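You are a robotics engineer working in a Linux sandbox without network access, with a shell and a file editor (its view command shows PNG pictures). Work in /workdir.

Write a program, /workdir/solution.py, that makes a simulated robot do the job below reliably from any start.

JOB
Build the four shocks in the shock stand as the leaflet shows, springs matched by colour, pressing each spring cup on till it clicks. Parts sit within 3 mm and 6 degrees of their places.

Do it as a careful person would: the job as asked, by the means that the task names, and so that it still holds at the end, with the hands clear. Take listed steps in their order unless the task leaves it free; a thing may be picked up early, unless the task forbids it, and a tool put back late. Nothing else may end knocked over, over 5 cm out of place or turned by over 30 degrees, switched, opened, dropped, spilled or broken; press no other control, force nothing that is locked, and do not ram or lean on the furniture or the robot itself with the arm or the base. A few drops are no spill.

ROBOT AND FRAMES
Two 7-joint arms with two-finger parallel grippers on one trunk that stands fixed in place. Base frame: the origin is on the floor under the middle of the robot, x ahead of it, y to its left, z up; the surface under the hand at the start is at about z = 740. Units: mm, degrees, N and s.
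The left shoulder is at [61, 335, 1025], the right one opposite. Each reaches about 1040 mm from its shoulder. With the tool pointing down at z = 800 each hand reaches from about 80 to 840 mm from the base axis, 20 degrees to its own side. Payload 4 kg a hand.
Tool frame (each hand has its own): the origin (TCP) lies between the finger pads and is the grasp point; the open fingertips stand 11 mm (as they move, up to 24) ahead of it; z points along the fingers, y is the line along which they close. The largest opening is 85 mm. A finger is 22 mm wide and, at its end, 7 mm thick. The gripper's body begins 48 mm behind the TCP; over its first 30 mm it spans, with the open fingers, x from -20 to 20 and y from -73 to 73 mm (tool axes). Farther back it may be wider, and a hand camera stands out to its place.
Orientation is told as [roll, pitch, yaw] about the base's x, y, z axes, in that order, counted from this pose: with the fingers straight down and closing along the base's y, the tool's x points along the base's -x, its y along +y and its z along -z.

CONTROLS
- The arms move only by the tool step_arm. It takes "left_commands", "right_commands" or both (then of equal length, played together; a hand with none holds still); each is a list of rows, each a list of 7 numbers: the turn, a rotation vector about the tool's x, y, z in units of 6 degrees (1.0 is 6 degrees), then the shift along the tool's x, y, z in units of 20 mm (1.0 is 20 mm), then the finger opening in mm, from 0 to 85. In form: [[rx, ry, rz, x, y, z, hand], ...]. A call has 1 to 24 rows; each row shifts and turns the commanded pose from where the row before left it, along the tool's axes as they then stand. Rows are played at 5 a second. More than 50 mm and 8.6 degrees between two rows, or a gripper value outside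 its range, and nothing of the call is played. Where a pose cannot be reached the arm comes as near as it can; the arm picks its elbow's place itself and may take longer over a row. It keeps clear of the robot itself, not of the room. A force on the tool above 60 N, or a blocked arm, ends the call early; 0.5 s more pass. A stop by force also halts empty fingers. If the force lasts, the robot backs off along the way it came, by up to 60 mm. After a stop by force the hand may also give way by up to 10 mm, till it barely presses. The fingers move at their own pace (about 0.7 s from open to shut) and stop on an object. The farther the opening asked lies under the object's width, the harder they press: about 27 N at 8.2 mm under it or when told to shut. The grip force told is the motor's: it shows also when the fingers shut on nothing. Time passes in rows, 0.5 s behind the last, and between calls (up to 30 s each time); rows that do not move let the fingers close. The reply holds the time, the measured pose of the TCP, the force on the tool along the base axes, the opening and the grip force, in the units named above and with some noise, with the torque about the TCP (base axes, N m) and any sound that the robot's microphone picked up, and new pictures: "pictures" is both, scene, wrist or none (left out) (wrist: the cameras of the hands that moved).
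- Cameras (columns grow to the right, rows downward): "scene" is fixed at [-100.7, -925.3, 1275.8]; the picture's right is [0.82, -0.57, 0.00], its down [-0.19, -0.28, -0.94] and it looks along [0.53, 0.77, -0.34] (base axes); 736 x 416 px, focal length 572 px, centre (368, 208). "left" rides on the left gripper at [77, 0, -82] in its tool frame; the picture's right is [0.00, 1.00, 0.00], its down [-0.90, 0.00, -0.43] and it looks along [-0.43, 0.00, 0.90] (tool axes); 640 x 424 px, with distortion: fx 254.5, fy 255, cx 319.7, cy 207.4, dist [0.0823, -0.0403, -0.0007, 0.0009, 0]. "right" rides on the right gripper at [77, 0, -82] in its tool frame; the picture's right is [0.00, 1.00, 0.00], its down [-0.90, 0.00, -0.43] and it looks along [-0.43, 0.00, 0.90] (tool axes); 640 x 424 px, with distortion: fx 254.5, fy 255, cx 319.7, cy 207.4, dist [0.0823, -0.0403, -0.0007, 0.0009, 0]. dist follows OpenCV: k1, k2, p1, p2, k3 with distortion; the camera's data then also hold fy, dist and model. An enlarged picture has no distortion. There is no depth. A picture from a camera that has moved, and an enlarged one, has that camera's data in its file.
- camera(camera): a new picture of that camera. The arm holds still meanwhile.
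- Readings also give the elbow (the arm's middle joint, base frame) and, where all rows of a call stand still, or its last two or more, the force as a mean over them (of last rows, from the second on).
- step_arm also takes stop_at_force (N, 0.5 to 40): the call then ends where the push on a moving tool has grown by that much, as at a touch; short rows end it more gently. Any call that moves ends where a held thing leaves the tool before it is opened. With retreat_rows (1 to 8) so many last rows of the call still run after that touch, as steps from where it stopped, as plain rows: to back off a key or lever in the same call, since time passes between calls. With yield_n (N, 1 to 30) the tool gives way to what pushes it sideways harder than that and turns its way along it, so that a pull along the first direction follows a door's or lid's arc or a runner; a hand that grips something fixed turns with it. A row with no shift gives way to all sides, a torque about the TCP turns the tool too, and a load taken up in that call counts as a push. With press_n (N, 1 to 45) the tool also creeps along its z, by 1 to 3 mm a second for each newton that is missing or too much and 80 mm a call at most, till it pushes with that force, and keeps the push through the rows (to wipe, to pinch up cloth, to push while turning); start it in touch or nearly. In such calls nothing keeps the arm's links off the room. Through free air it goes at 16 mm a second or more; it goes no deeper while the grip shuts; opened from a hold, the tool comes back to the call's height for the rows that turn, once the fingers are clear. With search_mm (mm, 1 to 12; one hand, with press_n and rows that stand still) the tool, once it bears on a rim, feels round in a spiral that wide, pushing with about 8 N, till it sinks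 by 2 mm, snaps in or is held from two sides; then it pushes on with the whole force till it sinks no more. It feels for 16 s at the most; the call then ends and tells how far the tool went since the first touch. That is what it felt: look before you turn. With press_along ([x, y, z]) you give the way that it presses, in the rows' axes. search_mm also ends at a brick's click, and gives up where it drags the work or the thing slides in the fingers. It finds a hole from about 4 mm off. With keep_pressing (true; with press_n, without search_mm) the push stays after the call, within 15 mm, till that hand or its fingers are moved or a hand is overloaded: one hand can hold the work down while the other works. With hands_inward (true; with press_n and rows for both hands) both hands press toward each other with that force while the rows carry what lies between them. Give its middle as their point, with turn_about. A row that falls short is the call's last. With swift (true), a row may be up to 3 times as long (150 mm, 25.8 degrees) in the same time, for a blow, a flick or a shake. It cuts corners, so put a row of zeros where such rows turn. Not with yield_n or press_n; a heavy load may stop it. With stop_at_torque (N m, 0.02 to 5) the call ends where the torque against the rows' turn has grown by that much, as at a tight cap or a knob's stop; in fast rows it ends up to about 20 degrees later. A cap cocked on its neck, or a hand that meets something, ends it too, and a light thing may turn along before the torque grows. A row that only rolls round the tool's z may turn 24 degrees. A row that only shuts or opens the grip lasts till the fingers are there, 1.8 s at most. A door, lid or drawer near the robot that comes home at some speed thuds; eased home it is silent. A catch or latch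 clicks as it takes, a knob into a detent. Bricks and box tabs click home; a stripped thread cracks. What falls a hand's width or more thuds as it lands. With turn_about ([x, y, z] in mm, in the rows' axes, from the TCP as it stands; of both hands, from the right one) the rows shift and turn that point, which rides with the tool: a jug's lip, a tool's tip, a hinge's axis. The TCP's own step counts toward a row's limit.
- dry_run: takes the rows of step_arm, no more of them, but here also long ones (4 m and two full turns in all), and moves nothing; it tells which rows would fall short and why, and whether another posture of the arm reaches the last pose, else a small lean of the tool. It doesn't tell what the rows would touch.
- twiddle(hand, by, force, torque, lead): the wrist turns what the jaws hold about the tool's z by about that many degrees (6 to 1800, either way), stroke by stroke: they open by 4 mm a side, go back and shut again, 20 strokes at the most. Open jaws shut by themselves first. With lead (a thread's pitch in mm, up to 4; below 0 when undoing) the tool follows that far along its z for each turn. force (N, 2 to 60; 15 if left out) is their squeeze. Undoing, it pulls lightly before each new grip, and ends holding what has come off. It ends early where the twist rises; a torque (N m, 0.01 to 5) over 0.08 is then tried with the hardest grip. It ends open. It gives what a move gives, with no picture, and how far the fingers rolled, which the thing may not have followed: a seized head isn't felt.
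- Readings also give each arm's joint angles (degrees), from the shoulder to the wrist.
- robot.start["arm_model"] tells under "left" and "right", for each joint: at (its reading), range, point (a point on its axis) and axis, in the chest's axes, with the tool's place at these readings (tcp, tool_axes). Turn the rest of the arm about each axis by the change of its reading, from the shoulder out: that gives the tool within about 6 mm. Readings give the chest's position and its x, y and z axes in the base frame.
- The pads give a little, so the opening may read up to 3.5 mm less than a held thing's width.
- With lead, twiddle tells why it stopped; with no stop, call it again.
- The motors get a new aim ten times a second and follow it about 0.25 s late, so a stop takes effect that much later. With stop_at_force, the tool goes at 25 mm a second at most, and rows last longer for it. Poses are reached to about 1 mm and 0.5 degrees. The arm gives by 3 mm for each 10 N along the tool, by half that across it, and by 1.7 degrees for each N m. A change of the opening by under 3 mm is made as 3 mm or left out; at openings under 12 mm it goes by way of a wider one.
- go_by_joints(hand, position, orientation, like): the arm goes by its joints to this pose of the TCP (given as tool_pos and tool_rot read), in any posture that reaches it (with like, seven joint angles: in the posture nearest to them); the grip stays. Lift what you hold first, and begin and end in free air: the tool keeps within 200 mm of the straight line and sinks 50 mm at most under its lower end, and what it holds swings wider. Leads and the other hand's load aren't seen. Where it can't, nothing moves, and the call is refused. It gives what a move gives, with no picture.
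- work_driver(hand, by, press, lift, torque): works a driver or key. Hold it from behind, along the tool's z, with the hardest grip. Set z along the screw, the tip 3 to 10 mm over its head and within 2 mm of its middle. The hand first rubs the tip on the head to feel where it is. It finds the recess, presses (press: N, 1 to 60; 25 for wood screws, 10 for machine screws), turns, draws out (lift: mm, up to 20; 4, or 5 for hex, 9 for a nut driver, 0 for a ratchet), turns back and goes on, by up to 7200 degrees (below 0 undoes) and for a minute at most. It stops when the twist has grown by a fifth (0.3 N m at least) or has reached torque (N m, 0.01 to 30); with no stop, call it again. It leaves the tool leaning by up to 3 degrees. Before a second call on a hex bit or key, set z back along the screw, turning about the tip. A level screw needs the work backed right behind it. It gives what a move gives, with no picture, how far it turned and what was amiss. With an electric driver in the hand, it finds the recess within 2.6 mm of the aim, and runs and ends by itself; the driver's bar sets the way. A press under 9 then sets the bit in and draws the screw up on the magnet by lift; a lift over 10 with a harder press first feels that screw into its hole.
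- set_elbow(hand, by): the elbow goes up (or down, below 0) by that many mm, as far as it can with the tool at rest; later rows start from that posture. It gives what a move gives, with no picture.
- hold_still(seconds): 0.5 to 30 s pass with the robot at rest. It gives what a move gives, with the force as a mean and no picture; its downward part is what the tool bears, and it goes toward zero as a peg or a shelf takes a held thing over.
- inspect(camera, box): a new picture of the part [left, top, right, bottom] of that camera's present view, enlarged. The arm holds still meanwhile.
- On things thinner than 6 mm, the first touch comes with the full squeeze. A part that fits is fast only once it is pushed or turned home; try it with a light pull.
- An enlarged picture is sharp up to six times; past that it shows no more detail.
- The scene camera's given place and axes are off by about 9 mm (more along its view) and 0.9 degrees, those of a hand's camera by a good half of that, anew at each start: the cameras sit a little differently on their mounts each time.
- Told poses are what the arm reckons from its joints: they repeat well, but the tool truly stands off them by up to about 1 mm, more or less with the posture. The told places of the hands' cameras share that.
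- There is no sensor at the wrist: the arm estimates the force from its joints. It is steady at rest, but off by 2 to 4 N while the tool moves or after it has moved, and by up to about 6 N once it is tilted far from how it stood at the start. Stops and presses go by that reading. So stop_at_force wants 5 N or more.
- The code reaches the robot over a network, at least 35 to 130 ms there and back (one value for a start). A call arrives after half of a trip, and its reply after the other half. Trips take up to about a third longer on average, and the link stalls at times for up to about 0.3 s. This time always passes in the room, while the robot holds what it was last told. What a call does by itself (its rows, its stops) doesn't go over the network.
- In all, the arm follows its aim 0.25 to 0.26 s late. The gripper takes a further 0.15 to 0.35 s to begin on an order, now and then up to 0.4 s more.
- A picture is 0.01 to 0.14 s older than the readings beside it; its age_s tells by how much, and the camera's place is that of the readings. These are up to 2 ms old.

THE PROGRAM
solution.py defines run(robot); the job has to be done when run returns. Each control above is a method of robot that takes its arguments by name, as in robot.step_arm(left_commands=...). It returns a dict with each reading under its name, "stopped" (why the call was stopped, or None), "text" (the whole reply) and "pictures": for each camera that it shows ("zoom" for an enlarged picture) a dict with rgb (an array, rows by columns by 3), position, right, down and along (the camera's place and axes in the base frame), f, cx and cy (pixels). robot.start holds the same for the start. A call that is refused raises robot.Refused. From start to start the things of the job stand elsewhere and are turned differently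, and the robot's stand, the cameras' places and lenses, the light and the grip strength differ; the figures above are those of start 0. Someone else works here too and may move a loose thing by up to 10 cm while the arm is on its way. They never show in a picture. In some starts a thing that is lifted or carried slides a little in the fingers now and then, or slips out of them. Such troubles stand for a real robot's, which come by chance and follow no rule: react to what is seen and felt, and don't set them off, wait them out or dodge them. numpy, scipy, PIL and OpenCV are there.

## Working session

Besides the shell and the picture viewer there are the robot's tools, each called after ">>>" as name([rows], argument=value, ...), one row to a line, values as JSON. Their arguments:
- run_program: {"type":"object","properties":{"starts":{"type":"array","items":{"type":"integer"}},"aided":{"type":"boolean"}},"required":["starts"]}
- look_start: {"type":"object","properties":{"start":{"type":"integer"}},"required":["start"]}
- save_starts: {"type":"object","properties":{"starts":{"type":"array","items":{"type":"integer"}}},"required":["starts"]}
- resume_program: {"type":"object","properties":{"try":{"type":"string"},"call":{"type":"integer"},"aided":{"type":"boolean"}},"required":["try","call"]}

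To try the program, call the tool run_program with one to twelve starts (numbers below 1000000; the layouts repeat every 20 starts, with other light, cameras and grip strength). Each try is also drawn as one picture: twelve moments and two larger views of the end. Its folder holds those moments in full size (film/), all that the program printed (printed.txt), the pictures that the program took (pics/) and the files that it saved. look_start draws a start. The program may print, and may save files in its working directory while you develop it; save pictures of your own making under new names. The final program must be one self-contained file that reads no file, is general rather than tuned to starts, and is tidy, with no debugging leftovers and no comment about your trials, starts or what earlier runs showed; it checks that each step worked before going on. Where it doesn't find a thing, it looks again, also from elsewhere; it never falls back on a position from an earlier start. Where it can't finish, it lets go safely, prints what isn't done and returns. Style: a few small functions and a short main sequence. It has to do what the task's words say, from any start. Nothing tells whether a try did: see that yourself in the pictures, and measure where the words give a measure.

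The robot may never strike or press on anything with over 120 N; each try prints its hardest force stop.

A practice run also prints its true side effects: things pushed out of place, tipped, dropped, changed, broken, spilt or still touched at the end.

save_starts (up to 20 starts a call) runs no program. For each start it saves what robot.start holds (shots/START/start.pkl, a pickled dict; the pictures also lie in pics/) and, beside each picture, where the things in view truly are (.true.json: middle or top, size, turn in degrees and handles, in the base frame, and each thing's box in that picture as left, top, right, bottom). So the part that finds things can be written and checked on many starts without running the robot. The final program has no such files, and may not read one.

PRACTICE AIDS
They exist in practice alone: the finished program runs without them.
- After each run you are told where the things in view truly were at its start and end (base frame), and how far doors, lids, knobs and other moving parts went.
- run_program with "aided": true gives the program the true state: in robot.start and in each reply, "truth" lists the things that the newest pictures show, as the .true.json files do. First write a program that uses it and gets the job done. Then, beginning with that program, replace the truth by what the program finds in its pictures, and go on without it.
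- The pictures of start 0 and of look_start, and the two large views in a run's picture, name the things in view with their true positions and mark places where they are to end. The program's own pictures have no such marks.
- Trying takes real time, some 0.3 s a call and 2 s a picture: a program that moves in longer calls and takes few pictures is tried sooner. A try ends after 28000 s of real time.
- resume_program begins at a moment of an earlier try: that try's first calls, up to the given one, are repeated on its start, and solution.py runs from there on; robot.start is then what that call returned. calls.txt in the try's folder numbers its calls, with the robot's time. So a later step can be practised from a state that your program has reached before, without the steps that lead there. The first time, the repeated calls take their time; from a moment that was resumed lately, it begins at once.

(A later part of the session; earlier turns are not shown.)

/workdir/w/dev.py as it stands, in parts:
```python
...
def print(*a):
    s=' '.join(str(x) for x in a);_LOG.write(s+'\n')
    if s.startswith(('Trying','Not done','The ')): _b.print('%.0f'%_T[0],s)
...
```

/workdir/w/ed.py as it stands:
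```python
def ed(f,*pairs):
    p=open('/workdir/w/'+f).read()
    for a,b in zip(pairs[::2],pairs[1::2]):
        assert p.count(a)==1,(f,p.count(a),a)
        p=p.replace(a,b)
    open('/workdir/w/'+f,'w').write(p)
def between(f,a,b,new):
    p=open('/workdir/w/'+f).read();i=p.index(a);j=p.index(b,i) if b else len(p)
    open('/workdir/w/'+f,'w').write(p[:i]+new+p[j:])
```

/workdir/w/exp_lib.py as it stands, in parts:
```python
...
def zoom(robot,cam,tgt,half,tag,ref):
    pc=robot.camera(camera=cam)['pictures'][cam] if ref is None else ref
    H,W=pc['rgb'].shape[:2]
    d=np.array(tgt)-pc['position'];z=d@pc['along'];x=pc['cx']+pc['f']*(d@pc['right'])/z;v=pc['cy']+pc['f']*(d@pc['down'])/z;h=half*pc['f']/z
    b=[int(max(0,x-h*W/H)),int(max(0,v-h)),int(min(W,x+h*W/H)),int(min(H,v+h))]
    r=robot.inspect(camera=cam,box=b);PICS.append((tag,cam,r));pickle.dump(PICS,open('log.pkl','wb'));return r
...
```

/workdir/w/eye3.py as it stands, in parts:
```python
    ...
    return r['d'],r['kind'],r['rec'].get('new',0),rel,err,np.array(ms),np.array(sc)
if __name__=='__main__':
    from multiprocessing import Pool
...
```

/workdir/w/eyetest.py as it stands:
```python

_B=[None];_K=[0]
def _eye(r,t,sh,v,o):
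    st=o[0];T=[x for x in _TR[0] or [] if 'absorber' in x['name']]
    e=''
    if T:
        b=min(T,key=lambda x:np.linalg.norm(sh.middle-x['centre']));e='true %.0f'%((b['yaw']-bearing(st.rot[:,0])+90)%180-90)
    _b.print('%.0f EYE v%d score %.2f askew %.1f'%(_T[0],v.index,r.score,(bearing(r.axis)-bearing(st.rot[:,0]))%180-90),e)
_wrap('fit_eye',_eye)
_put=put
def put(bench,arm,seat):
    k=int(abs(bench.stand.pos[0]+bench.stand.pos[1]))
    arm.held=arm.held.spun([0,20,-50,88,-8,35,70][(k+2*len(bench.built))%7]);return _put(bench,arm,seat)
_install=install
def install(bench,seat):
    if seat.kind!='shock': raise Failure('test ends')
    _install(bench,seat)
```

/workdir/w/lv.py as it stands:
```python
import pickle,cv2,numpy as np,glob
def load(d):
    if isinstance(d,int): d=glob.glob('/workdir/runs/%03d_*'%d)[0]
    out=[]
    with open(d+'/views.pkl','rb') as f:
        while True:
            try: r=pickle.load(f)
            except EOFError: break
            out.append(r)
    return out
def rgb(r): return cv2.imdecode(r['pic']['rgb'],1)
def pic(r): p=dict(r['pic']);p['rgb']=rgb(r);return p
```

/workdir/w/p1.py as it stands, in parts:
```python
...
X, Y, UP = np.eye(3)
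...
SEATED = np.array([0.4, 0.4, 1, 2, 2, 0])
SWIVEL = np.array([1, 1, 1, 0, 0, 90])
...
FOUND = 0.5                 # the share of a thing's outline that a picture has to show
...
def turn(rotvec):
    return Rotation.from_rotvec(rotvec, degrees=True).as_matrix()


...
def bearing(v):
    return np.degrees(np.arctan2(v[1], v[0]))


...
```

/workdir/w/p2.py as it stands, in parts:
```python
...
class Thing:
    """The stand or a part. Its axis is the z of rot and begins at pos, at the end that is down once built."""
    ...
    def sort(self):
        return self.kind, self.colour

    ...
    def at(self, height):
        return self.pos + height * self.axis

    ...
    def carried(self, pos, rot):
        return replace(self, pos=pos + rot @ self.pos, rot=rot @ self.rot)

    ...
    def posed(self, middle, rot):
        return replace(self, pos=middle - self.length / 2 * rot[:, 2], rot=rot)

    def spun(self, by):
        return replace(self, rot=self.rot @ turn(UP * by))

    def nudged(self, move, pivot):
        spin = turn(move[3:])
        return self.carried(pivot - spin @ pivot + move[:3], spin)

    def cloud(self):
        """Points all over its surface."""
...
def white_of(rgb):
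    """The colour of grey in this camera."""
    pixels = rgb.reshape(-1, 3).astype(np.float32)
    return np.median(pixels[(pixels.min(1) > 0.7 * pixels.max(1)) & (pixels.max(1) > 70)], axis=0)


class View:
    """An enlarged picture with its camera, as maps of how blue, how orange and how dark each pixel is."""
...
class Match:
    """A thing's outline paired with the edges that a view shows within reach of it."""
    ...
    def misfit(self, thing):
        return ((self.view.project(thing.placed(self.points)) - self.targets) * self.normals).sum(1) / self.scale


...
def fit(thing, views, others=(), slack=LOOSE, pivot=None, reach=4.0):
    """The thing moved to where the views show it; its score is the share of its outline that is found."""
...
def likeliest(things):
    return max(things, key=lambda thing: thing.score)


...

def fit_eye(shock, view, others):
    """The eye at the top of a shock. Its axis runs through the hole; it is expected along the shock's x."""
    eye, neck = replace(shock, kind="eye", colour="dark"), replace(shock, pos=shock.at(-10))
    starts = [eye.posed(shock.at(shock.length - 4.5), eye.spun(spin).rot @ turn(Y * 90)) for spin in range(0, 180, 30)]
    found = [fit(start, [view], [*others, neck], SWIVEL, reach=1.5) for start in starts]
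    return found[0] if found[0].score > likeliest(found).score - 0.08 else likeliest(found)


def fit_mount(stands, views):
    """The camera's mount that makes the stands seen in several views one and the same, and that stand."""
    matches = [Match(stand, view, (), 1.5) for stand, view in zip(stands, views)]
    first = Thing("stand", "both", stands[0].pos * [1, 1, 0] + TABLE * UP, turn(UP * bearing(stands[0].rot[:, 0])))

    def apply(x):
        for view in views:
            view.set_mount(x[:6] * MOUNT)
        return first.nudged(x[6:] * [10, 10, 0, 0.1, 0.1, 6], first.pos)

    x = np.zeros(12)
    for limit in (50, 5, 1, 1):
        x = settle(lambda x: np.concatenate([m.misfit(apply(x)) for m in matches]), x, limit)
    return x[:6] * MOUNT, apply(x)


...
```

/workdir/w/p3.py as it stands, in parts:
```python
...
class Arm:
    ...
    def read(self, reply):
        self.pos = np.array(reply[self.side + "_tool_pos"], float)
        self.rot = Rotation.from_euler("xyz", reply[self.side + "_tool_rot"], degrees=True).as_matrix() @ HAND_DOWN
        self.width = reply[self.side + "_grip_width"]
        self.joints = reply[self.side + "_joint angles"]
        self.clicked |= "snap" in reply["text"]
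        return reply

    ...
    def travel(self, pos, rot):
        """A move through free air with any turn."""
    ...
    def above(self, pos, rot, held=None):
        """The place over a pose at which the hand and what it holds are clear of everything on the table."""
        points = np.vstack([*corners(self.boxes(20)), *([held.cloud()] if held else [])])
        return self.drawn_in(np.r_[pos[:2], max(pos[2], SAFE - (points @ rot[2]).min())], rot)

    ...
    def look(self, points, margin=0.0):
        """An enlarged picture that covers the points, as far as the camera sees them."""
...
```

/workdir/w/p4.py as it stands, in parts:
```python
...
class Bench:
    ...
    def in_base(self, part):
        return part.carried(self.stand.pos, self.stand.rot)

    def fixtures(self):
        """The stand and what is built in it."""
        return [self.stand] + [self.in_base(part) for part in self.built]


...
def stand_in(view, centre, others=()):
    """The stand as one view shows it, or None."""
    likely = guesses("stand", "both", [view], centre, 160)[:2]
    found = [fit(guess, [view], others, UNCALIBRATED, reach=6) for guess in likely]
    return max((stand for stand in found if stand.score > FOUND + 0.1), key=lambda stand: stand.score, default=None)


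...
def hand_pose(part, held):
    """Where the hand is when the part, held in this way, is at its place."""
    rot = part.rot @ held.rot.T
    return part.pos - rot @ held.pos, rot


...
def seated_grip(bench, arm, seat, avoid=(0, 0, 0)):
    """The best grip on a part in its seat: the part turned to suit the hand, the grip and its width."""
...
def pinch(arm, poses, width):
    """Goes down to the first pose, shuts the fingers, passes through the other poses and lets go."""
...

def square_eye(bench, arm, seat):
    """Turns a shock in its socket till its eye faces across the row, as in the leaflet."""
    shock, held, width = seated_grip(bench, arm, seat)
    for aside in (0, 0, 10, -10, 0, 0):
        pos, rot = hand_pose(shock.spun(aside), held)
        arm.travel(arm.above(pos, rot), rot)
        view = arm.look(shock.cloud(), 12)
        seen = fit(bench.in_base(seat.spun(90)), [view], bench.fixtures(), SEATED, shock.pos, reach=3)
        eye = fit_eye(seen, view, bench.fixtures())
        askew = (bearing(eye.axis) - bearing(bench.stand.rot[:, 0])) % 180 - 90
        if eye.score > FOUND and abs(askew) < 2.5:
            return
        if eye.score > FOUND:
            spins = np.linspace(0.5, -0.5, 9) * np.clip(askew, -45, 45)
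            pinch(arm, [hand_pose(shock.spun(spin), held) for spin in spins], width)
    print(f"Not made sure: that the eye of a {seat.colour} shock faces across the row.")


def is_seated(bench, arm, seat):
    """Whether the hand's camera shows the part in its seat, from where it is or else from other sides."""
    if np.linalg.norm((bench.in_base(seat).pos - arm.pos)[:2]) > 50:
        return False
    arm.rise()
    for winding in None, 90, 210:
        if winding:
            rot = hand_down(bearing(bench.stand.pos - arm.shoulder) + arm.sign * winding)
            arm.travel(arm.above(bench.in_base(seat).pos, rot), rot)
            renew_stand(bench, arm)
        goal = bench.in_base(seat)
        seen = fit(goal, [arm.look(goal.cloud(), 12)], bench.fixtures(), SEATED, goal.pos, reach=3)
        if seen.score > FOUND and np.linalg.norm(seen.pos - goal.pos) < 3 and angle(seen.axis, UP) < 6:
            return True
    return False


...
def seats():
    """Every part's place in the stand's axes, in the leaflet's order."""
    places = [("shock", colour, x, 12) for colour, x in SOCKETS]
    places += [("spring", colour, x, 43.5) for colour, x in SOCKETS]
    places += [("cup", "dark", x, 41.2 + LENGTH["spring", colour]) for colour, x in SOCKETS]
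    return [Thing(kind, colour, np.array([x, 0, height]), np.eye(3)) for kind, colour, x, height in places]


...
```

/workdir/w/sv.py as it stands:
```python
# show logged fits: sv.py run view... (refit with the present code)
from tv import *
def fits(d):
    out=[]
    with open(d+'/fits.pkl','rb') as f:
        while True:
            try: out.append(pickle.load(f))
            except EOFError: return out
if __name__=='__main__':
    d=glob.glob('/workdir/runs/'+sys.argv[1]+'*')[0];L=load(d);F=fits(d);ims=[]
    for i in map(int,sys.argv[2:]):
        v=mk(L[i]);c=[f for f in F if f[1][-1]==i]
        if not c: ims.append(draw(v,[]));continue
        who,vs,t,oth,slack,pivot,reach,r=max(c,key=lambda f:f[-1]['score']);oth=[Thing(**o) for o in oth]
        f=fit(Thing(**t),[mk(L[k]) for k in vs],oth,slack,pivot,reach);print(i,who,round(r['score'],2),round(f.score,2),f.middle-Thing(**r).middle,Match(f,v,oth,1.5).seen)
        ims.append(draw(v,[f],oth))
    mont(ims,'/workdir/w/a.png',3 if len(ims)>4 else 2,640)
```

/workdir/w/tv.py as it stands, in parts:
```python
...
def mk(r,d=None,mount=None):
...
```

View /workdir/w/a.png

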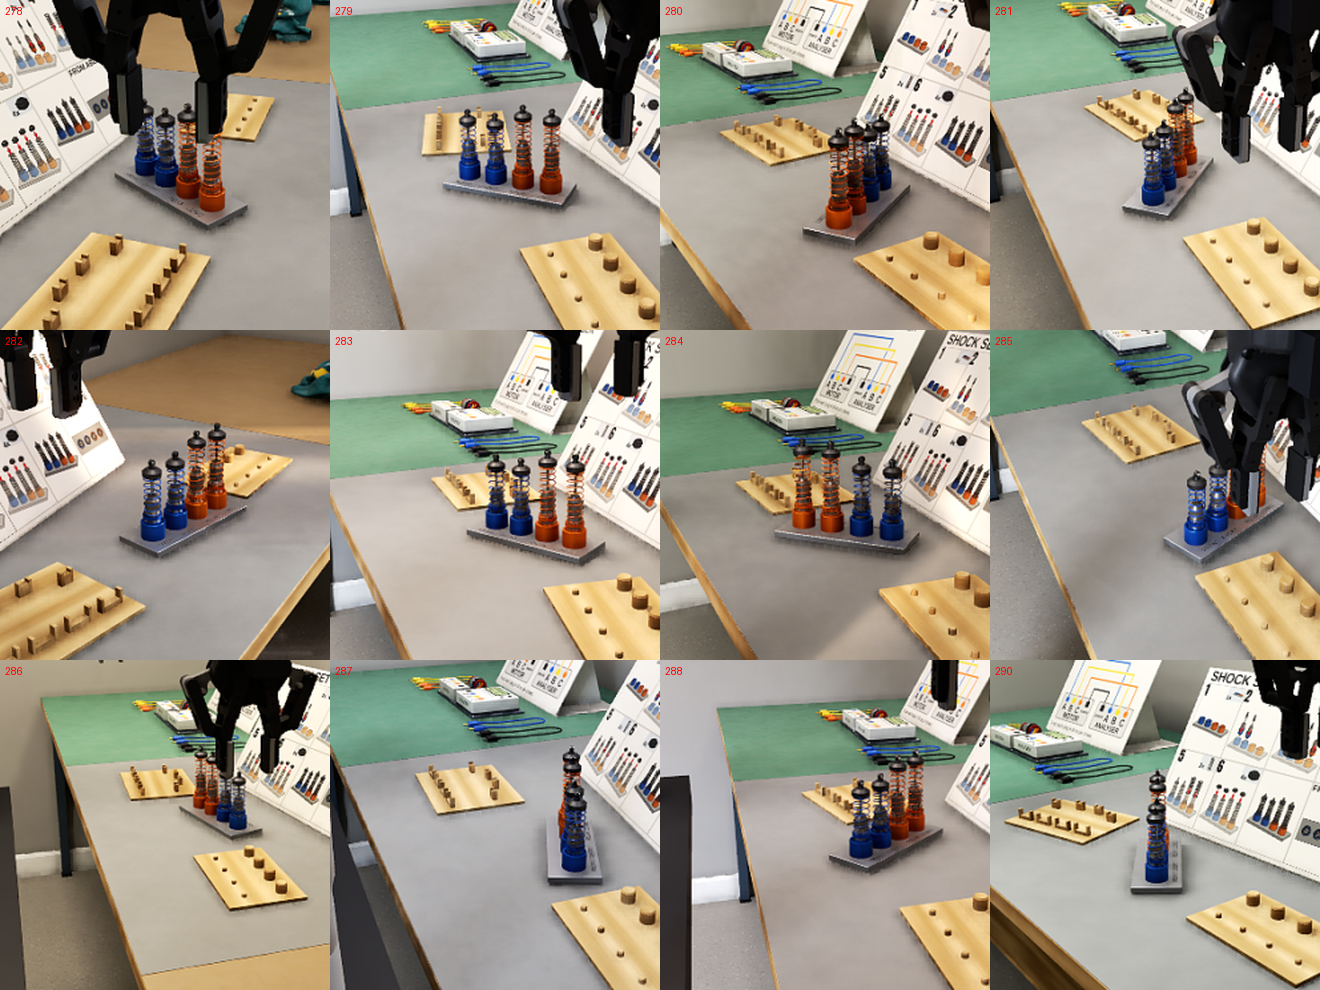

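View /workdir/w/b.png

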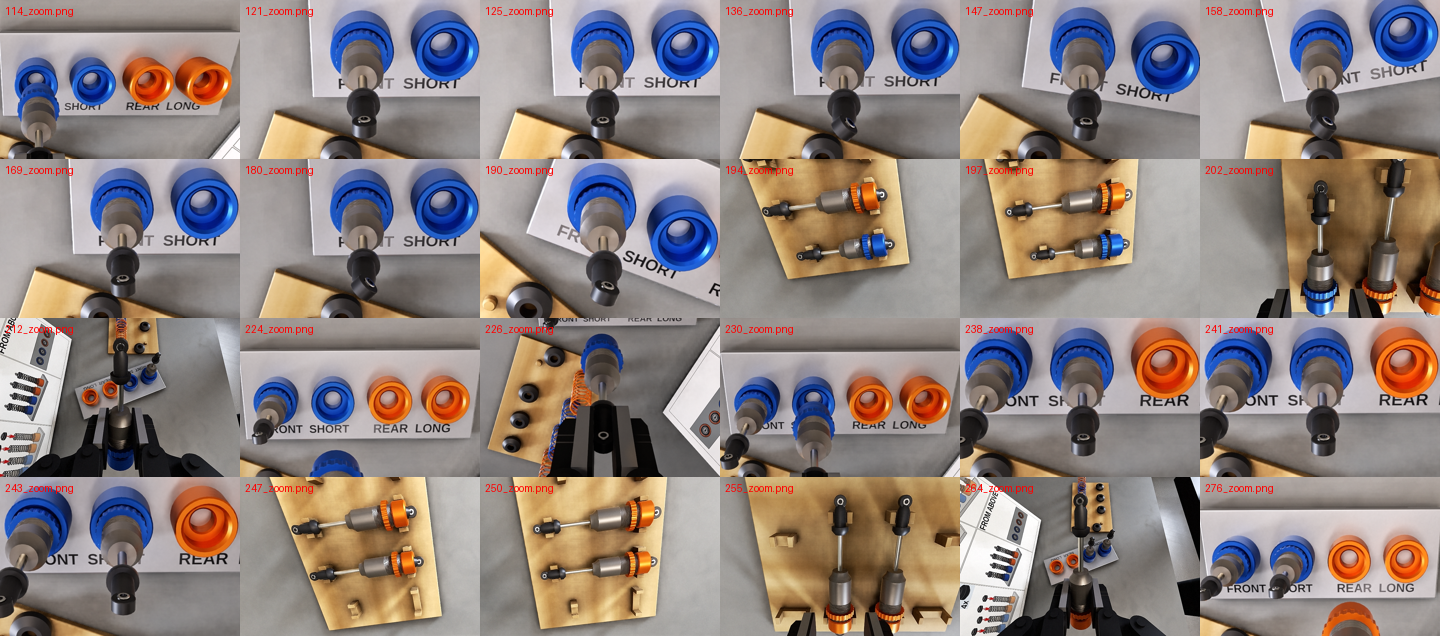

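```bash
cd /workdir/w; cat ../runs/033_start285/pics/125_zoom.json; cat > eye5.py <<'E'
from tv import *
from sv import fits
import os,json
rows=[r for r in pickle.load(open('eye_rows2.pkl','rb')) if r['kind']=='shock']
for d in sorted(glob.glob('/workdir/runs/02[5-9]*')+glob.glob('/workdir/runs/016*')+glob.glob('/workdir/runs/032*')):
    if not os.path.exists(d+'/fits.pkl'): continue
    L=load(d);F=fits(d)
    for who,vs,t,oth,slack,pivot,reach,r in F:
        if who=='is_seated' and t['kind']=='shock' and r['score']>.5:
            st=Thing(**oth[0]);th=Thing(**t);idx=[vs[0]]
            if '032' in d:
                if L[vs[0]-1]['tag']=='square_eye': continue
                k=vs[0]+1;idx=[]
                while L[k]['tag']=='square_eye': idx.append(k);k+=1
            for i in idx:
                e=None
                if L[i].get('truth'):
                    b=min([x for x in L[i]['truth'] if 'absorber' in x['name']],key=lambda x:np.linalg.norm((th.middle-x['centre'])[:2]));e=(b['yaw']-bearing(st.rot[:,0])+90)%180-90
                rows.append(dict(d=d[14:],rec=L[i],kind='shock',t=t,oth=oth,e=e,i=i))
pickle.dump(rows,open('eye_rows3.pkl','wb'));print(len(rows),sum(r['e'] is None for r in rows))
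E
python3 eye5.py
```

```text
{"position": [462.6, -37.3, 997.5], "right": [0.9304, 0.3665, -0.0007], "down": [0.3314, -0.8405, 0.4288], "along": [0.1566, -0.3992, -0.9034], "f": 1227.6, "cx": 321.2, "cy": 265.5, "age_s": 0.096}368 189
```

```bash
cd /workdir/w; cat > eye6.py <<'E'
from tv import *
import json,os
rows=pickle.load(open('eye_rows3.pkl','rb'))
def cands(r):
    if 'png' in r:
        p=json.load(open(r['png'][:-3]+'json'));p['rgb']=cv2.imread(r['png'])[:,:,::-1]
        w=white_of(cv2.imread(os.path.dirname(r['png'])+'/000_right.png')[:,:,::-1])
        v=View(p,np.array(p['position'],float),w,np.zeros(6),[]);v.rgb=p['rgb']
        st=Thing('stand','both',np.array([552,-85,740.]),turn(UP*22));oth=[]
        g=Thing('shock','blue',np.array([491,-109,752.]),st.rot@turn(UP*90))
        sh=likeliest([fit(g.nudged(np.r_[x,y,z,0,0,0],g.pos),[v],[],np.array([5,5,8,2,2,0]),reach=6) for x in(-5,0,5) for y in (-5,0,5) for z in(-6,0,6)])
        oth=[]
    else:
        v=mk(r['rec'],r['d']);oth=[Thing(**o) for o in r['oth']];st=oth[0];t=Thing(**r['t'])
        sh=Thing('shock',t.colour,t.pos,st.rot@turn(UP*90))
        sh=fit(sh,[v],oth,SEATED,sh.pos,reach=3)
    eye,neck=replace(sh,kind='eye',colour='dark'),replace(sh,pos=sh.at(-10))
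    out=[]
    for spin in range(0,180,30):
        e=fit(eye.posed(sh.at(sh.length-4.5),eye.spun(spin).rot@turn(Y*90)),[v],oth+[neck],SWIVEL,reach=1.5)
        m=Match(e,v,oth+[neck],1.5)
        tight=(abs(m.misfit(e))<.3).sum()
        out.append(((bearing(e.axis)-bearing(st.rot[:,0]))%180-90,e.score,m.close,m.seen,tight,np.linalg.norm(e.middle-sh.at(sh.length-4.5))))
    return np.array(out)
for n,e in((121,0),(125,0),(136,45),(147,0),(158,45),(169,0),(180,45)):
    rows.append(dict(d='285_%d'%n,png='/workdir/runs/033_start285/pics/%d_zoom.png'%n,e=e))
if __name__=='__main__':
    from multiprocessing import Pool
    with Pool(4) as p: O=p.map(cands,rows)
    pickle.dump([(r['d'],r['e'],o) for r,o in zip(rows,O)],open('eye_c.pkl','wb'))
    for r,o in zip(rows[-7:],O[-7:]): print(r['d']);print((o*[1,100,1,1,1,1]).T)
E
time python3 eye6.py; cat > eye7.py <<'E'
import pickle,numpy as np
np.set_printoptions(precision=2,suppress=True,linewidth=200)
C=pickle.load(open('eye_c.pkl','rb'))
for name,f in dict(share=lambda o:o[:,1],close=lambda o:o[:,2]/30,tight=lambda o:o[:,4]/30,tshare=lambda o:o[:,4]/(o[:,3]+5),t15=lambda o:o[:,4]/(o[:,3]+15)).items():
    M0,M1=[],[]
    for d,e,o in C:
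        t=o[0,0] if e is None else e
        err=abs((o[:,0]-t+90)%180-90);s=f(o);ok=err<15
        if not ok.any(): print('none',d,e,o[:,0]);continue
        if ok.all(): continue
        (M0 if abs(t)<20 else M1).append(s[ok].max()-s[~ok].max())
    print(name,len(M0),np.sort(M0)[:8],len(M1),np.sort(M1)[:8])
E
python3 eye7.py
```

```text
285_121
[[-10.8  45.6  53.9  73.4 -41.8 -40.4]
 [ 37.8  48.6  48.6  47.8  37.1  37.1]
 [ 14.   17.   17.   11.   13.   13. ]
 [ 32.   30.   30.   18.   30.   30. ]
 [ 12.    9.   11.    9.   11.   11. ]
 [  0.3   0.1   0.3   1.3   0.1   0.1]]
285_125
[[ -8.7  52.9  53.9 -83.2 -25.9 -27.2]
 [ 33.3  48.6  48.6  38.1  30.6  36.1]
 [ 12.   17.   17.    8.   11.   13. ]
 [ 31.   30.   30.   16.   31.   31. ]
 [ 10.   14.   13.    2.    8.   10. ]
 [  0.6   0.1   0.2   1.2   0.4   0.5]]
285_136
[[ 11.2  43.9  47.5 -72.8 -71.3 -19.6]
 [ 41.7  56.8  51.4  19.   27.3  41.7]
 [ 15.   21.   18.    4.    6.   15. ]
 [ 31.   32.   30.   16.   17.   31. ]
 [ 10.   14.   11.    2.    3.   10. ]
 [  0.7   0.2   0.2   0.4   0.3   0.4]]
285_147
[[  1.8  51.3  53.8  89.4 -66.2  -6.3]
 [ 60.   45.7  45.7  65.   65.   55.6]
 [ 21.   16.   16.   13.   13.   20. ]
 [ 30.   30.   30.   15.   15.   31. ]
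 [ 21.   12.   10.    9.   10.   12. ]
 [  1.    0.4   0.3   1.6   1.2   0.6]]
285_158
[[ -9.9  31.   46.9 -83.  -40.7 -37.6]
 [ 43.2  47.1  42.9  33.3  47.2  52.8]
 [ 16.   16.   15.    7.   17.   19. ]
 [ 32.   29.   30.   16.   31.   31. ]
 [  7.    7.   10.    5.   12.   12. ]
 [  0.6   0.4   0.7   0.4   0.5   0.4]]
285_169
[[ -4.2  39.5  47.4 -81.2 -59.5 -15.7]
 [ 41.7  45.7  48.6  47.6  43.8  40.5]
 [ 15.   16.   17.   10.   14.   15. ]
 [ 31.   30.   30.   16.   27.   32. ]
 [ 10.    7.   10.    4.   11.   11. ]
 [  0.4   0.5   0.4   1.3   1.    0.3]]
285_180
[[-24.5  41.4  45.  -73.2 -72.3 -23.1]
 [ 32.4  54.1  51.4  18.2  27.3  37.8]
 [ 12.   20.   18.    4.    6.   14. ]
 [ 32.   32.   30.   17.   17.   32. ]
 [  8.   12.   13.    3.    4.    7. ]
 [  0.3   0.1   0.1   0.3   0.4   0.3]]
share 356 [-0.15 -0.11 -0.07 -0.05 -0.05 -0.02 -0.01  0.01] 19 [-0.48 -0.06  0.08  0.11  0.15  0.16  0.22  0.22]
close 356 [-0.17 -0.1  -0.07  0.    0.03  0.07  0.07  0.07] 19 [-0.27 -0.1  -0.1   0.    0.03  0.1   0.2   0.2 ]
tight 356 [-0.13 -0.03  0.03  0.13  0.2   0.27  0.3   0.3 ] 19 [-0.27 -0.07  0.1   0.1   0.13  0.13  0.13  0.17]
tshare 356 [-0.12 -0.07 -0.07 -0.05  0.04  0.08  0.08  0.1 ] 19 [-0.4  -0.05  0.1   0.16  0.26  0.26  0.29  0.29]
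t15 356 [-0.09 -0.04 -0.02  0.01  0.11  0.12  0.13  0.13] 19 [-0.27 -0.04  0.08  0.12  0.18  0.2   0.22  0.22]
real	0m39.958s
user	1m10.653s
sys	0m1.839s
```

```bash
cd /workdir/w; python3 - <<'E'
import pickle,numpy as np
np.set_printoptions(precision=1,suppress=True,linewidth=200)
C=pickle.load(open('eye_c.pkl','rb'))
for k,(d,e,o) in enumerate(C[:-7]):
    t=o[0,0] if e is None else e
    err=abs((o[:,0]-t+90)%180-90);ok=err<15
    if ok.any() and not ok.all() and o[ok,1].max()-o[~ok,1].max()<.1: print(k,d,e);print((o*[1,100,1,1,1,1]).T[[0,1,2,3,4,5]])
E
python3 - <<'E'
import cv2,numpy as np
ims=[cv2.imread('/workdir/runs/033_start285/pics/%d_zoom.png'%n)[230:424,230:420] for n in (125,136,158,169)]
cv2.imwrite('/workdir/w/a.png',cv2.resize(np.hstack(ims),None,fx=1.8,fy=1.8,interpolation=cv2.INTER_CUBIC))
E
```

```text
6 010_start46 63.0451766899117
[[-17.5  63.8  63.   87.7 -89.3  -5.7]
 [ 46.3  70.8  74.3  66.7  60.   32.5]
 [ 19.   17.   26.   16.   15.   13. ]
 [ 36.   19.   30.   19.   20.   35. ]
 [ 15.   16.   20.    9.    8.    9. ]
 [  1.1   0.4   0.4   0.4   0.3   0.7]]
22 011_start106 12.140181287667815
[[ 11.2  11.8  50.2 -71.4 -44.7  -5. ]
 [ 83.9  83.9  46.9  47.1  43.8  74.2]
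 [ 26.   26.   15.    8.   14.   23. ]
 [ 26.   26.   27.   12.   27.   26. ]
 [ 26.   26.    6.    5.    8.   12. ]
 [  0.6   0.6   0.2   0.9   0.4   0.6]]
23 011_start106 -3.7410731719476757
[[ -4.8  48.4  58.5 -65.5 -64.3  -5. ]
 [ 87.8  78.9  69.4  66.7  66.7  87.8]
 [ 36.   30.   25.   24.   24.   36. ]
 [ 36.   33.   31.   31.   31.   36. ]
 [ 35.   17.   18.   15.   18.   35. ]
 [  0.7   0.3   0.2   0.2   0.2   0.7]]
25 011_start108 -1.9683290729486203
[[ -1.7   1.9  58.4  81.4 -53.4  -5.1]
 [ 83.3  82.9  58.8  76.2  45.7  83.3]
 [ 30.   29.   20.   16.   16.   30. ]
 [ 31.   30.   29.   16.   30.   31. ]
 [ 27.   27.   14.   14.   11.   27. ]
 [  0.6   0.6   0.3   1.1   0.2   0.6]]
42 011_start114 1.9534769430114096
[[  1.3   2.9  56.1  65.3 -53.6 -15.1]
 [ 86.8  86.5  57.1  51.4  65.7  78.4]
 [ 33.   32.   20.   18.   23.   29. ]
 [ 33.   32.   30.   30.   30.   32. ]
 [ 33.   32.   13.    7.   12.   19. ]
 [  0.6   0.6   0.3   0.6   0.3   0.5]]
58 012_start123 -5.495273175053697
[[ -4.5  15.   54.4  68.2 -55.3  -5.6]
 [ 80.   72.2  55.9  52.9  48.6  77.8]
 [ 28.   26.   19.   18.   17.   28. ]
 [ 30.   31.   29.   29.   30.   31. ]
 [ 27.   15.   15.    9.    9.   27. ]
 [  0.6   0.6   0.4   0.6   0.2   0.6]]
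59 012_start125 -0.6010479666215076
[[ -2.3   3.3  53.8  74.9 -55.  -14.8]
 [ 65.7  62.9  51.5  61.9  58.8  55.6]
 [ 23.   22.   17.   13.   20.   20. ]
 [ 30.   30.   28.   16.   29.   31. ]
 [ 22.   16.    9.   11.   12.   11. ]
 [  0.8   0.5   0.4   0.9   0.4   0.1]]
63 012_start127 0.5331520716576108
[[  1.5   4.7  55.5 -79.6 -57.5  -4.2]
 [ 77.1  74.3  51.5  70.   58.8  77.1]
 [ 27.   26.   17.   14.   20.   27. ]
 [ 30.   30.   28.   15.   29.   30. ]
 [ 27.   24.   11.   11.   14.   24. ]
 [  0.5   0.4   0.4   1.1   0.2   0.4]]
64 012_start127 2.5694448059041974
[[  3.6   5.5  53.4 -78.8 -56.   -9.7]
 [ 77.1  77.1  46.9  70.   61.8  67.6]
 [ 27.   27.   15.   14.   21.   23. ]
 [ 30.   30.   27.   15.   29.   29. ]
 [ 26.   25.    8.   11.   15.   18. ]
 [  0.4   0.4   0.1   1.1   0.2   0.3]]
127 014_start171 -1.2149171332684148
[[ -3.7   1.8  53.3  87.6 -71.5  -5.7]
 [ 72.7  70.6  48.5  70.   66.7  69.7]
 [ 24.   24.   16.   14.   12.   23. ]
 [ 28.   29.   28.   15.   13.   28. ]
 [ 24.   22.   11.   13.    8.   22. ]
 [  0.7   0.7   0.7   1.4   0.9   0.7]]
128 014_start171 -0.2508193541401198
[[ -3.4   1.7  54.8  86.3 -73.6  -4.1]
 [ 66.7  65.7  53.1  68.4  66.7  70.6]
 [ 22.   23.   17.   13.   12.   24. ]
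 [ 28.   30.   27.   14.   13.   29. ]
 [ 21.   21.   11.   12.    9.   23. ]
 [  0.6   0.5   0.7   1.2   0.8   0.6]]
135 015_start125 -0.7282102946742839
[[ -1.4   6.7  52.5  74.3 -54.6 -20. ]
 [ 57.1  52.8  41.2  59.1  58.8  52.8]
 [ 20.   19.   14.   13.   20.   19. ]
 [ 30.   31.   29.   17.   29.   31. ]
 [ 20.   14.    7.   10.   12.    9. ]
 [  0.7   0.4   0.1   1.    0.4   0.1]]
158 016_start204 None
[[  2.6   3.4  57.6 -58.1 -53.3 -14.4]
 [ 86.1  86.1  58.8  54.3  57.1  80.6]
 [ 31.   31.   20.   19.   20.   29. ]
 [ 31.   31.   29.   30.   30.   31. ]
 [ 31.   30.   12.    8.   14.   18. ]
 [  0.7   0.7   0.4   0.4   0.4   0.6]]
159 016_start205 None
[[ -1.    5.1  61.   79.2 -66.4 -25.8]
 [ 50.   58.3  54.3  63.6  52.4  51.4]
 [ 17.   21.   19.   14.   11.   19. ]
 [ 29.   31.   30.   17.   16.   32. ]
 [ 17.   16.   13.   12.    6.   12. ]
 [  0.8   0.7   0.2   1.    0.4   0.5]]
160 016_start205 None
[[ -0.9   2.5  56.4  78.5 -68.2  -4.1]
 [ 74.3  75.   64.7  66.7  73.7  74.3]
 [ 26.   27.   22.   14.   14.   26. ]
 [ 30.   31.   29.   16.   14.   30. ]
 [ 26.   26.   15.   11.   10.   26. ]
 [  0.5   0.5   0.4   1.    0.6   0.5]]
161 016_start205 None
[[ -5.    6.4  53.9  78.1 -72.   -6.4]
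 [ 80.6  78.4  65.7  72.7  71.4  80.6]
 [ 29.   29.   23.   16.   15.   29. ]
 [ 31.   32.   30.   17.   16.   31. ]
 [ 29.   22.   17.   14.   10.   29. ]
 [  0.6   0.6   0.4   0.9   0.6   0.6]]
184 016_start211 None
[[ -0.1   4.5  57.1  80.3 -58.2  -5.2]
 [ 76.5  73.5  59.4  70.   54.5  79.4]
 [ 26.   25.   19.   14.   18.   27. ]
 [ 29.   29.   27.   15.   28.   29. ]
 [ 25.   24.   12.    9.   13.   24. ]
 [  0.6   0.6   0.5   1.2   0.5   0.7]]
198 025_start214 None
[[  1.1   2.2  55.3  88.6 -54.7 -16.4]
 [ 86.1  86.1  52.9  31.6  54.3  80.6]
 [ 31.   31.   18.    6.   19.   29. ]
 [ 31.   31.   29.   14.   30.   31. ]
 [ 31.   31.   11.    4.   13.   19. ]
 [  0.7   0.6   0.4   0.5   0.3   0.6]]
227 025_start222 None
[[ -1.7   1.8  55.5  68.8 -55.7  -2.6]
 [ 76.5  77.1  56.2  72.2  57.6  73.5]
 [ 26.   27.   18.   13.   19.   25. ]
 [ 29.   30.   27.   13.   28.   29. ]
 [ 25.   24.   13.   10.   11.   23. ]
 [  0.5   0.5   0.5   0.9   0.2   0.5]]
228 025_start222 None
[[ -0.3   2.4  55.9  70.6 -55.8  -1.7]
 [ 75.8  77.1  46.9  72.2  51.5  73.5]
 [ 25.   27.   15.   13.   17.   25. ]
 [ 28.   30.   27.   13.   28.   29. ]
 [ 25.   25.   10.    9.   11.   24. ]
 [  0.4   0.4   0.3   0.9   0.2   0.4]]
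229 025_start222 None
[[  5.5   7.1  57.1 -85.  -53.  -34. ]
 [ 77.1  77.1  42.4  68.4  61.8  55.6]
 [ 27.   27.   14.   13.   21.   20. ]
 [ 30.   30.   28.   14.   29.   31. ]
 [ 27.   26.    8.    7.   13.    7. ]
 [  0.7   0.7   0.4   1.2   0.4   0.3]]
236 027_start225 None
[[ -0.6   3.8  54.9 -76.2 -69.9  -8.5]
 [ 63.6  62.9  53.1  61.1  68.4  67.6]
 [ 21.   22.   17.   11.   13.   23. ]
 [ 28.   30.   27.   13.   14.   29. ]
 [ 21.   19.   10.   10.    9.   18. ]
 [  0.6   0.4   0.6   0.7   0.7   0.7]]
308 029_start245 None
[[ -2.5   2.4  48.2 -71.1 -57.7  -4.3]
 [ 67.6  64.7  48.6  57.9  45.5  64.7]
 [ 23.   22.   17.   11.   15.   22. ]
 [ 29.   29.   30.   14.   28.   29. ]
 [ 23.   20.   11.    8.   11.   21. ]
 [  0.6   0.5   0.4   0.6   0.3   0.7]]
311 029_start245 None
[[ -7.8  47.9  53.2  74.2 -60.   -9.2]
 [ 80.   65.7  64.7  71.4  57.6  80. ]
 [ 28.   23.   22.   15.   19.   28. ]
 [ 30.   30.   29.   16.   28.   30. ]
 [ 27.   13.   15.   13.    8.   27. ]
 [  0.7   0.3   0.4   1.1   0.4   0.7]]
315 029_start246 None
[[ 30.6  29.8  78.6 -78.  -76.6  -9. ]
 [ 27.5  26.8  54.2  72.   76.   23.8]
 [ 11.   11.   13.   18.   19.   10. ]
 [ 35.   36.   19.   20.   20.   37. ]
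 [  4.    5.   10.   12.   13.    2. ]
 [  0.5   0.7   0.3   0.1   0.2   0.3]]
325 029_start255 None
[[ -1.6  32.9  56.4  61.1 -53.9  -2.8]
 [ 80.6  64.9  71.4  65.7  57.1  80.6]
 [ 29.   24.   25.   23.   20.   29. ]
 [ 31.   32.   30.   30.   30.   31. ]
 [ 27.   11.   15.   13.   10.   28. ]
 [  0.6   0.3   0.2   0.2   0.3   0.6]]
350 032_start276 5.497631243152711
[[  4.5   6.2  59.3 -69.6 -52.1 -13.1]
 [ 80.   80.   53.1  57.1  55.9  75. ]
 [ 28.   28.   17.   12.   19.   27. ]
 [ 30.   30.   27.   16.   29.   31. ]
 [ 28.   27.   10.    7.   12.   15. ]
 [  0.7   0.7   0.3   0.9   0.5   0.7]]
```

View /workdir/w/a.png

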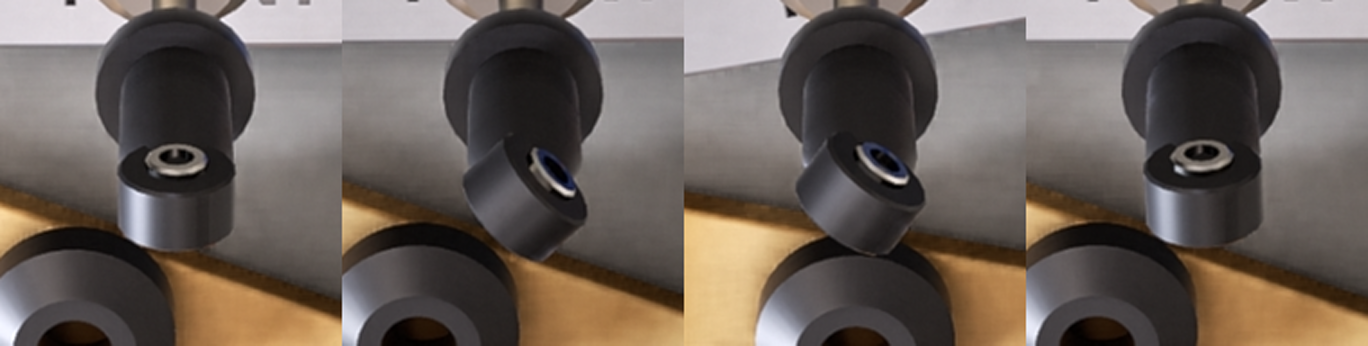

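```bash
cd /workdir/w; python3 - <<'E'
from ed import ed,between
s=open('p2.py').read()
a=s.index('def fit_eye');b=s.index('def fit_mount')
s=s[:a]+'''def fit_eye(shock, view, others):
    """The eye at the top of a shock; its axis runs through the hole. The fit with the most points in place wins."""
    eye, others = replace(shock, kind="eye", colour="dark"), [*others, replace(shock, pos=shock.at(-10))]
    starts = [eye.posed(shock.at(shock.length - 4.5), eye.spun(spin).rot @ turn(Y * 90)) for spin in range(0, 180, 30)]
    found = [fit(start, [view], others, SWIVEL, reach=1.5) for start in starts]
    best = max(found, key=lambda eye: (abs(Match(eye, view, others, 1.5).misfit(eye)) < 0.3).sum())
    return fit(best, [view], others, SWIVEL, reach=1.5)


'''+s[b:]
open('p2.py','w').write(s)
s=open('p4.py').read()
a=s.index('def square_eye');b=s.index('def is_seated')
s=s[:a]+'''def eye_turn(bench, arm, seat, pos, rot):
    """How far the eye of a seated shock is turned from facing across the row, as seen from above a pose."""
    arm.travel(arm.above(pos, rot), rot)
    goal = bench.in_base(seat.spun(90))
    view = arm.look(goal.cloud(), 12)
    eye = fit_eye(fit(goal, [view], bench.fixtures(), SEATED, goal.pos, reach=3), view, bench.fixtures())
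    return bearing(eye.axis) - bearing(goal.rot[:, 0])


def square_eye(bench, arm, seat):
    """Turns a shock in its socket till two views agree that its eye faces across the row, as in the leaflet."""
    shock, held, width = seated_grip(bench, arm, seat)
    for aside in (8, 16, 8, 24, 8, 16, 8):
        first, second = (eye_turn(bench, arm, seat, *hand_pose(shock.spun(spin), held)) for spin in (aside, -aside))
        doubt = (second - first + 90) % 180 - 90
        askew = (first + doubt / 2 + 90) % 180 - 90
        if abs(doubt) > 8 + abs(askew) / 6:
            continue
        if abs(askew) < 2.5:
            return
        spins = np.linspace(0.5, -0.5, 9) * np.clip(askew, -45, 45)
        pinch(arm, [hand_pose(shock.spun(spin), held) for spin in spins], width)
    print(f"Not made sure: that the eye of a {seat.colour} shock faces across the row.")


'''+s[b:]
open('p4.py','w').write(s)
E
cat p1.py p2.py p3.py p4.py | awk 'length>120'
cat > eye8.py <<'E'
from tv import *
import json,os,re
rows=pickle.load(open('eye_rows3.pkl','rb'))
D='/workdir/runs/033_start285/pics/'
w=white_of(cv2.imread(D+'000_right.png')[:,:,::-1])
def V(n,mount=np.zeros(6)):
    p=json.load(open(D+'%03d_zoom.json'%n));p['rgb']=cv2.imread(D+'%03d_zoom.png'%n)[:,:,::-1]
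    v=View(p,np.array(p['position'],float),w,mount,[]);v.rgb=p['rgb'];return v
ns=sorted(int(re.search(r'(\d+)_zoom',f).group(1)) for f in glob.glob(D+'*zoom.png'))
vs=[V(n) for n in ns[8:14]];ss=[stand_in(v,np.array([552,-85,757.])) for v in vs]
vs=[v for v,s in zip(vs,ss) if s];ss=[s for s in ss if s]
mount,ST=fit_mount(ss,vs);print(len(vs),mount,ST.pos,bearing(ST.rot[:,0]))
def one(r):
    if 'n' in r:
        v=V(r['n'],mount);st=ST;oth=[st];sh=seats()[0].spun(90).carried(st.pos,st.rot)
    else:
        v=mk(r['rec'],r['d']);oth=[Thing(**o) for o in r['oth']];st=oth[0];t=Thing(**r['t'])
        sh=Thing('shock',t.colour,t.pos,st.rot@turn(UP*90))
    e=fit_eye(fit(sh,[v],oth,SEATED,sh.pos,reach=3),v,oth)
    return (bearing(e.axis)-bearing(st.rot[:,0]))%180-90,e.score
for n,e in((121,0),(125,0),(136,45),(147,0),(158,45),(169,0),(180,45),(190,0),(238,0),(241,0)): rows.append(dict(d='285_%d'%n,n=n,e=e))
if __name__=='__main__':
    from multiprocessing import Pool
    with Pool(4) as p: O=p.map(one,rows)
    for r,o in zip(rows[-10:],O[-10:]): print(r['d'],r['e'],'%.1f %.2f'%o)
    A=np.array([(r['e'],(o[0]-r['e']+90)%180-90) for r,o in zip(rows[:-10],O) if r['e'] is not None])
    for lo,hi in((0,7),(7,20),(20,91)):
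        B=A[(abs(A[:,0])>=lo)&(abs(A[:,0])<hi)];print(lo,hi,len(B),np.percentile(B[:,1],[0,2,10,50,90,98,100]))
    print([(r['d'],round(o[0])) for r,o in zip(rows,O) if r['e'] is None and abs(o[0])>12])
E
time python3 eye8.py
```

```text
6 [-1.9 -1.2 -2.2  0.1  0.2  0.1] [552.6 -85.  740. ] 21.672248779951783
285_121 0 0.1 0.53
285_125 0 -1.5 0.56
285_136 45 -48.9 0.70
285_147 0 1.0 0.60
285_158 45 -45.7 0.65
285_169 0 2.5 0.50
285_180 45 -47.8 0.73
285_190 0 3.9 0.66
285_238 0 -63.1 0.42
285_241 0 5.8 0.67
0 7 147 [-2.7 -2.2 -1.3 -0.4  0.6  1.   1.3]
7 20 17 [-2.  -2.  -1.3  0.   0.9  1.2  1.3]
20 91 15 [-12.8 -10.5  -3.9  -0.2   4.5   5.2   5.5]
[('016_start202', -14), ('025_start219', -15), ('025_start222', -14), ('027_start227', 14), ('027_start227', -19), ('027_start227', -16), ('027_start231', 17), ('029_start246', -77)]
real	0m48.538s
user	1m23.819s
sys	0m2.283s
```

```bash
cd /workdir/w; python3 - <<'E'
from ed import ed
ed('p4.py','''    """How far the eye of a seated shock is turned from facing across the row, as seen from above a pose."""''',
'''    """How far a seated shock's eye is turned from facing across the row, as seen from above a pose; NaN if unseen."""''',
'''    return bearing(eye.axis) - bearing(goal.rot[:, 0])
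''','''    return bearing(eye.axis) - bearing(goal.rot[:, 0]) if eye.score > FOUND - 0.1 else np.nan
''','''        if abs(doubt) > 8 + abs(askew) / 6:
            continue
        if abs(askew) < 2.5:
            return
        spins = np.linspace(0.5, -0.5, 9) * np.clip(askew, -45, 45)
        pinch(arm, [hand_pose(shock.spun(spin), held) for spin in spins], width)
''','''        if abs(doubt) < 8 + abs(askew) / 6:
            if abs(askew) < 2.5:
                return
            spins = np.linspace(0.5, -0.5, 9) * np.clip(askew, -45, 45)
            pinch(arm, [hand_pose(shock.spun(spin), held) for spin in spins], width)
''')
E
cat p1.py p2.py p3.py p4.py | awk 'length>120'; bash mk.sh; cat eyetest.py >> ../solution.py
```

```text
(no output)
```

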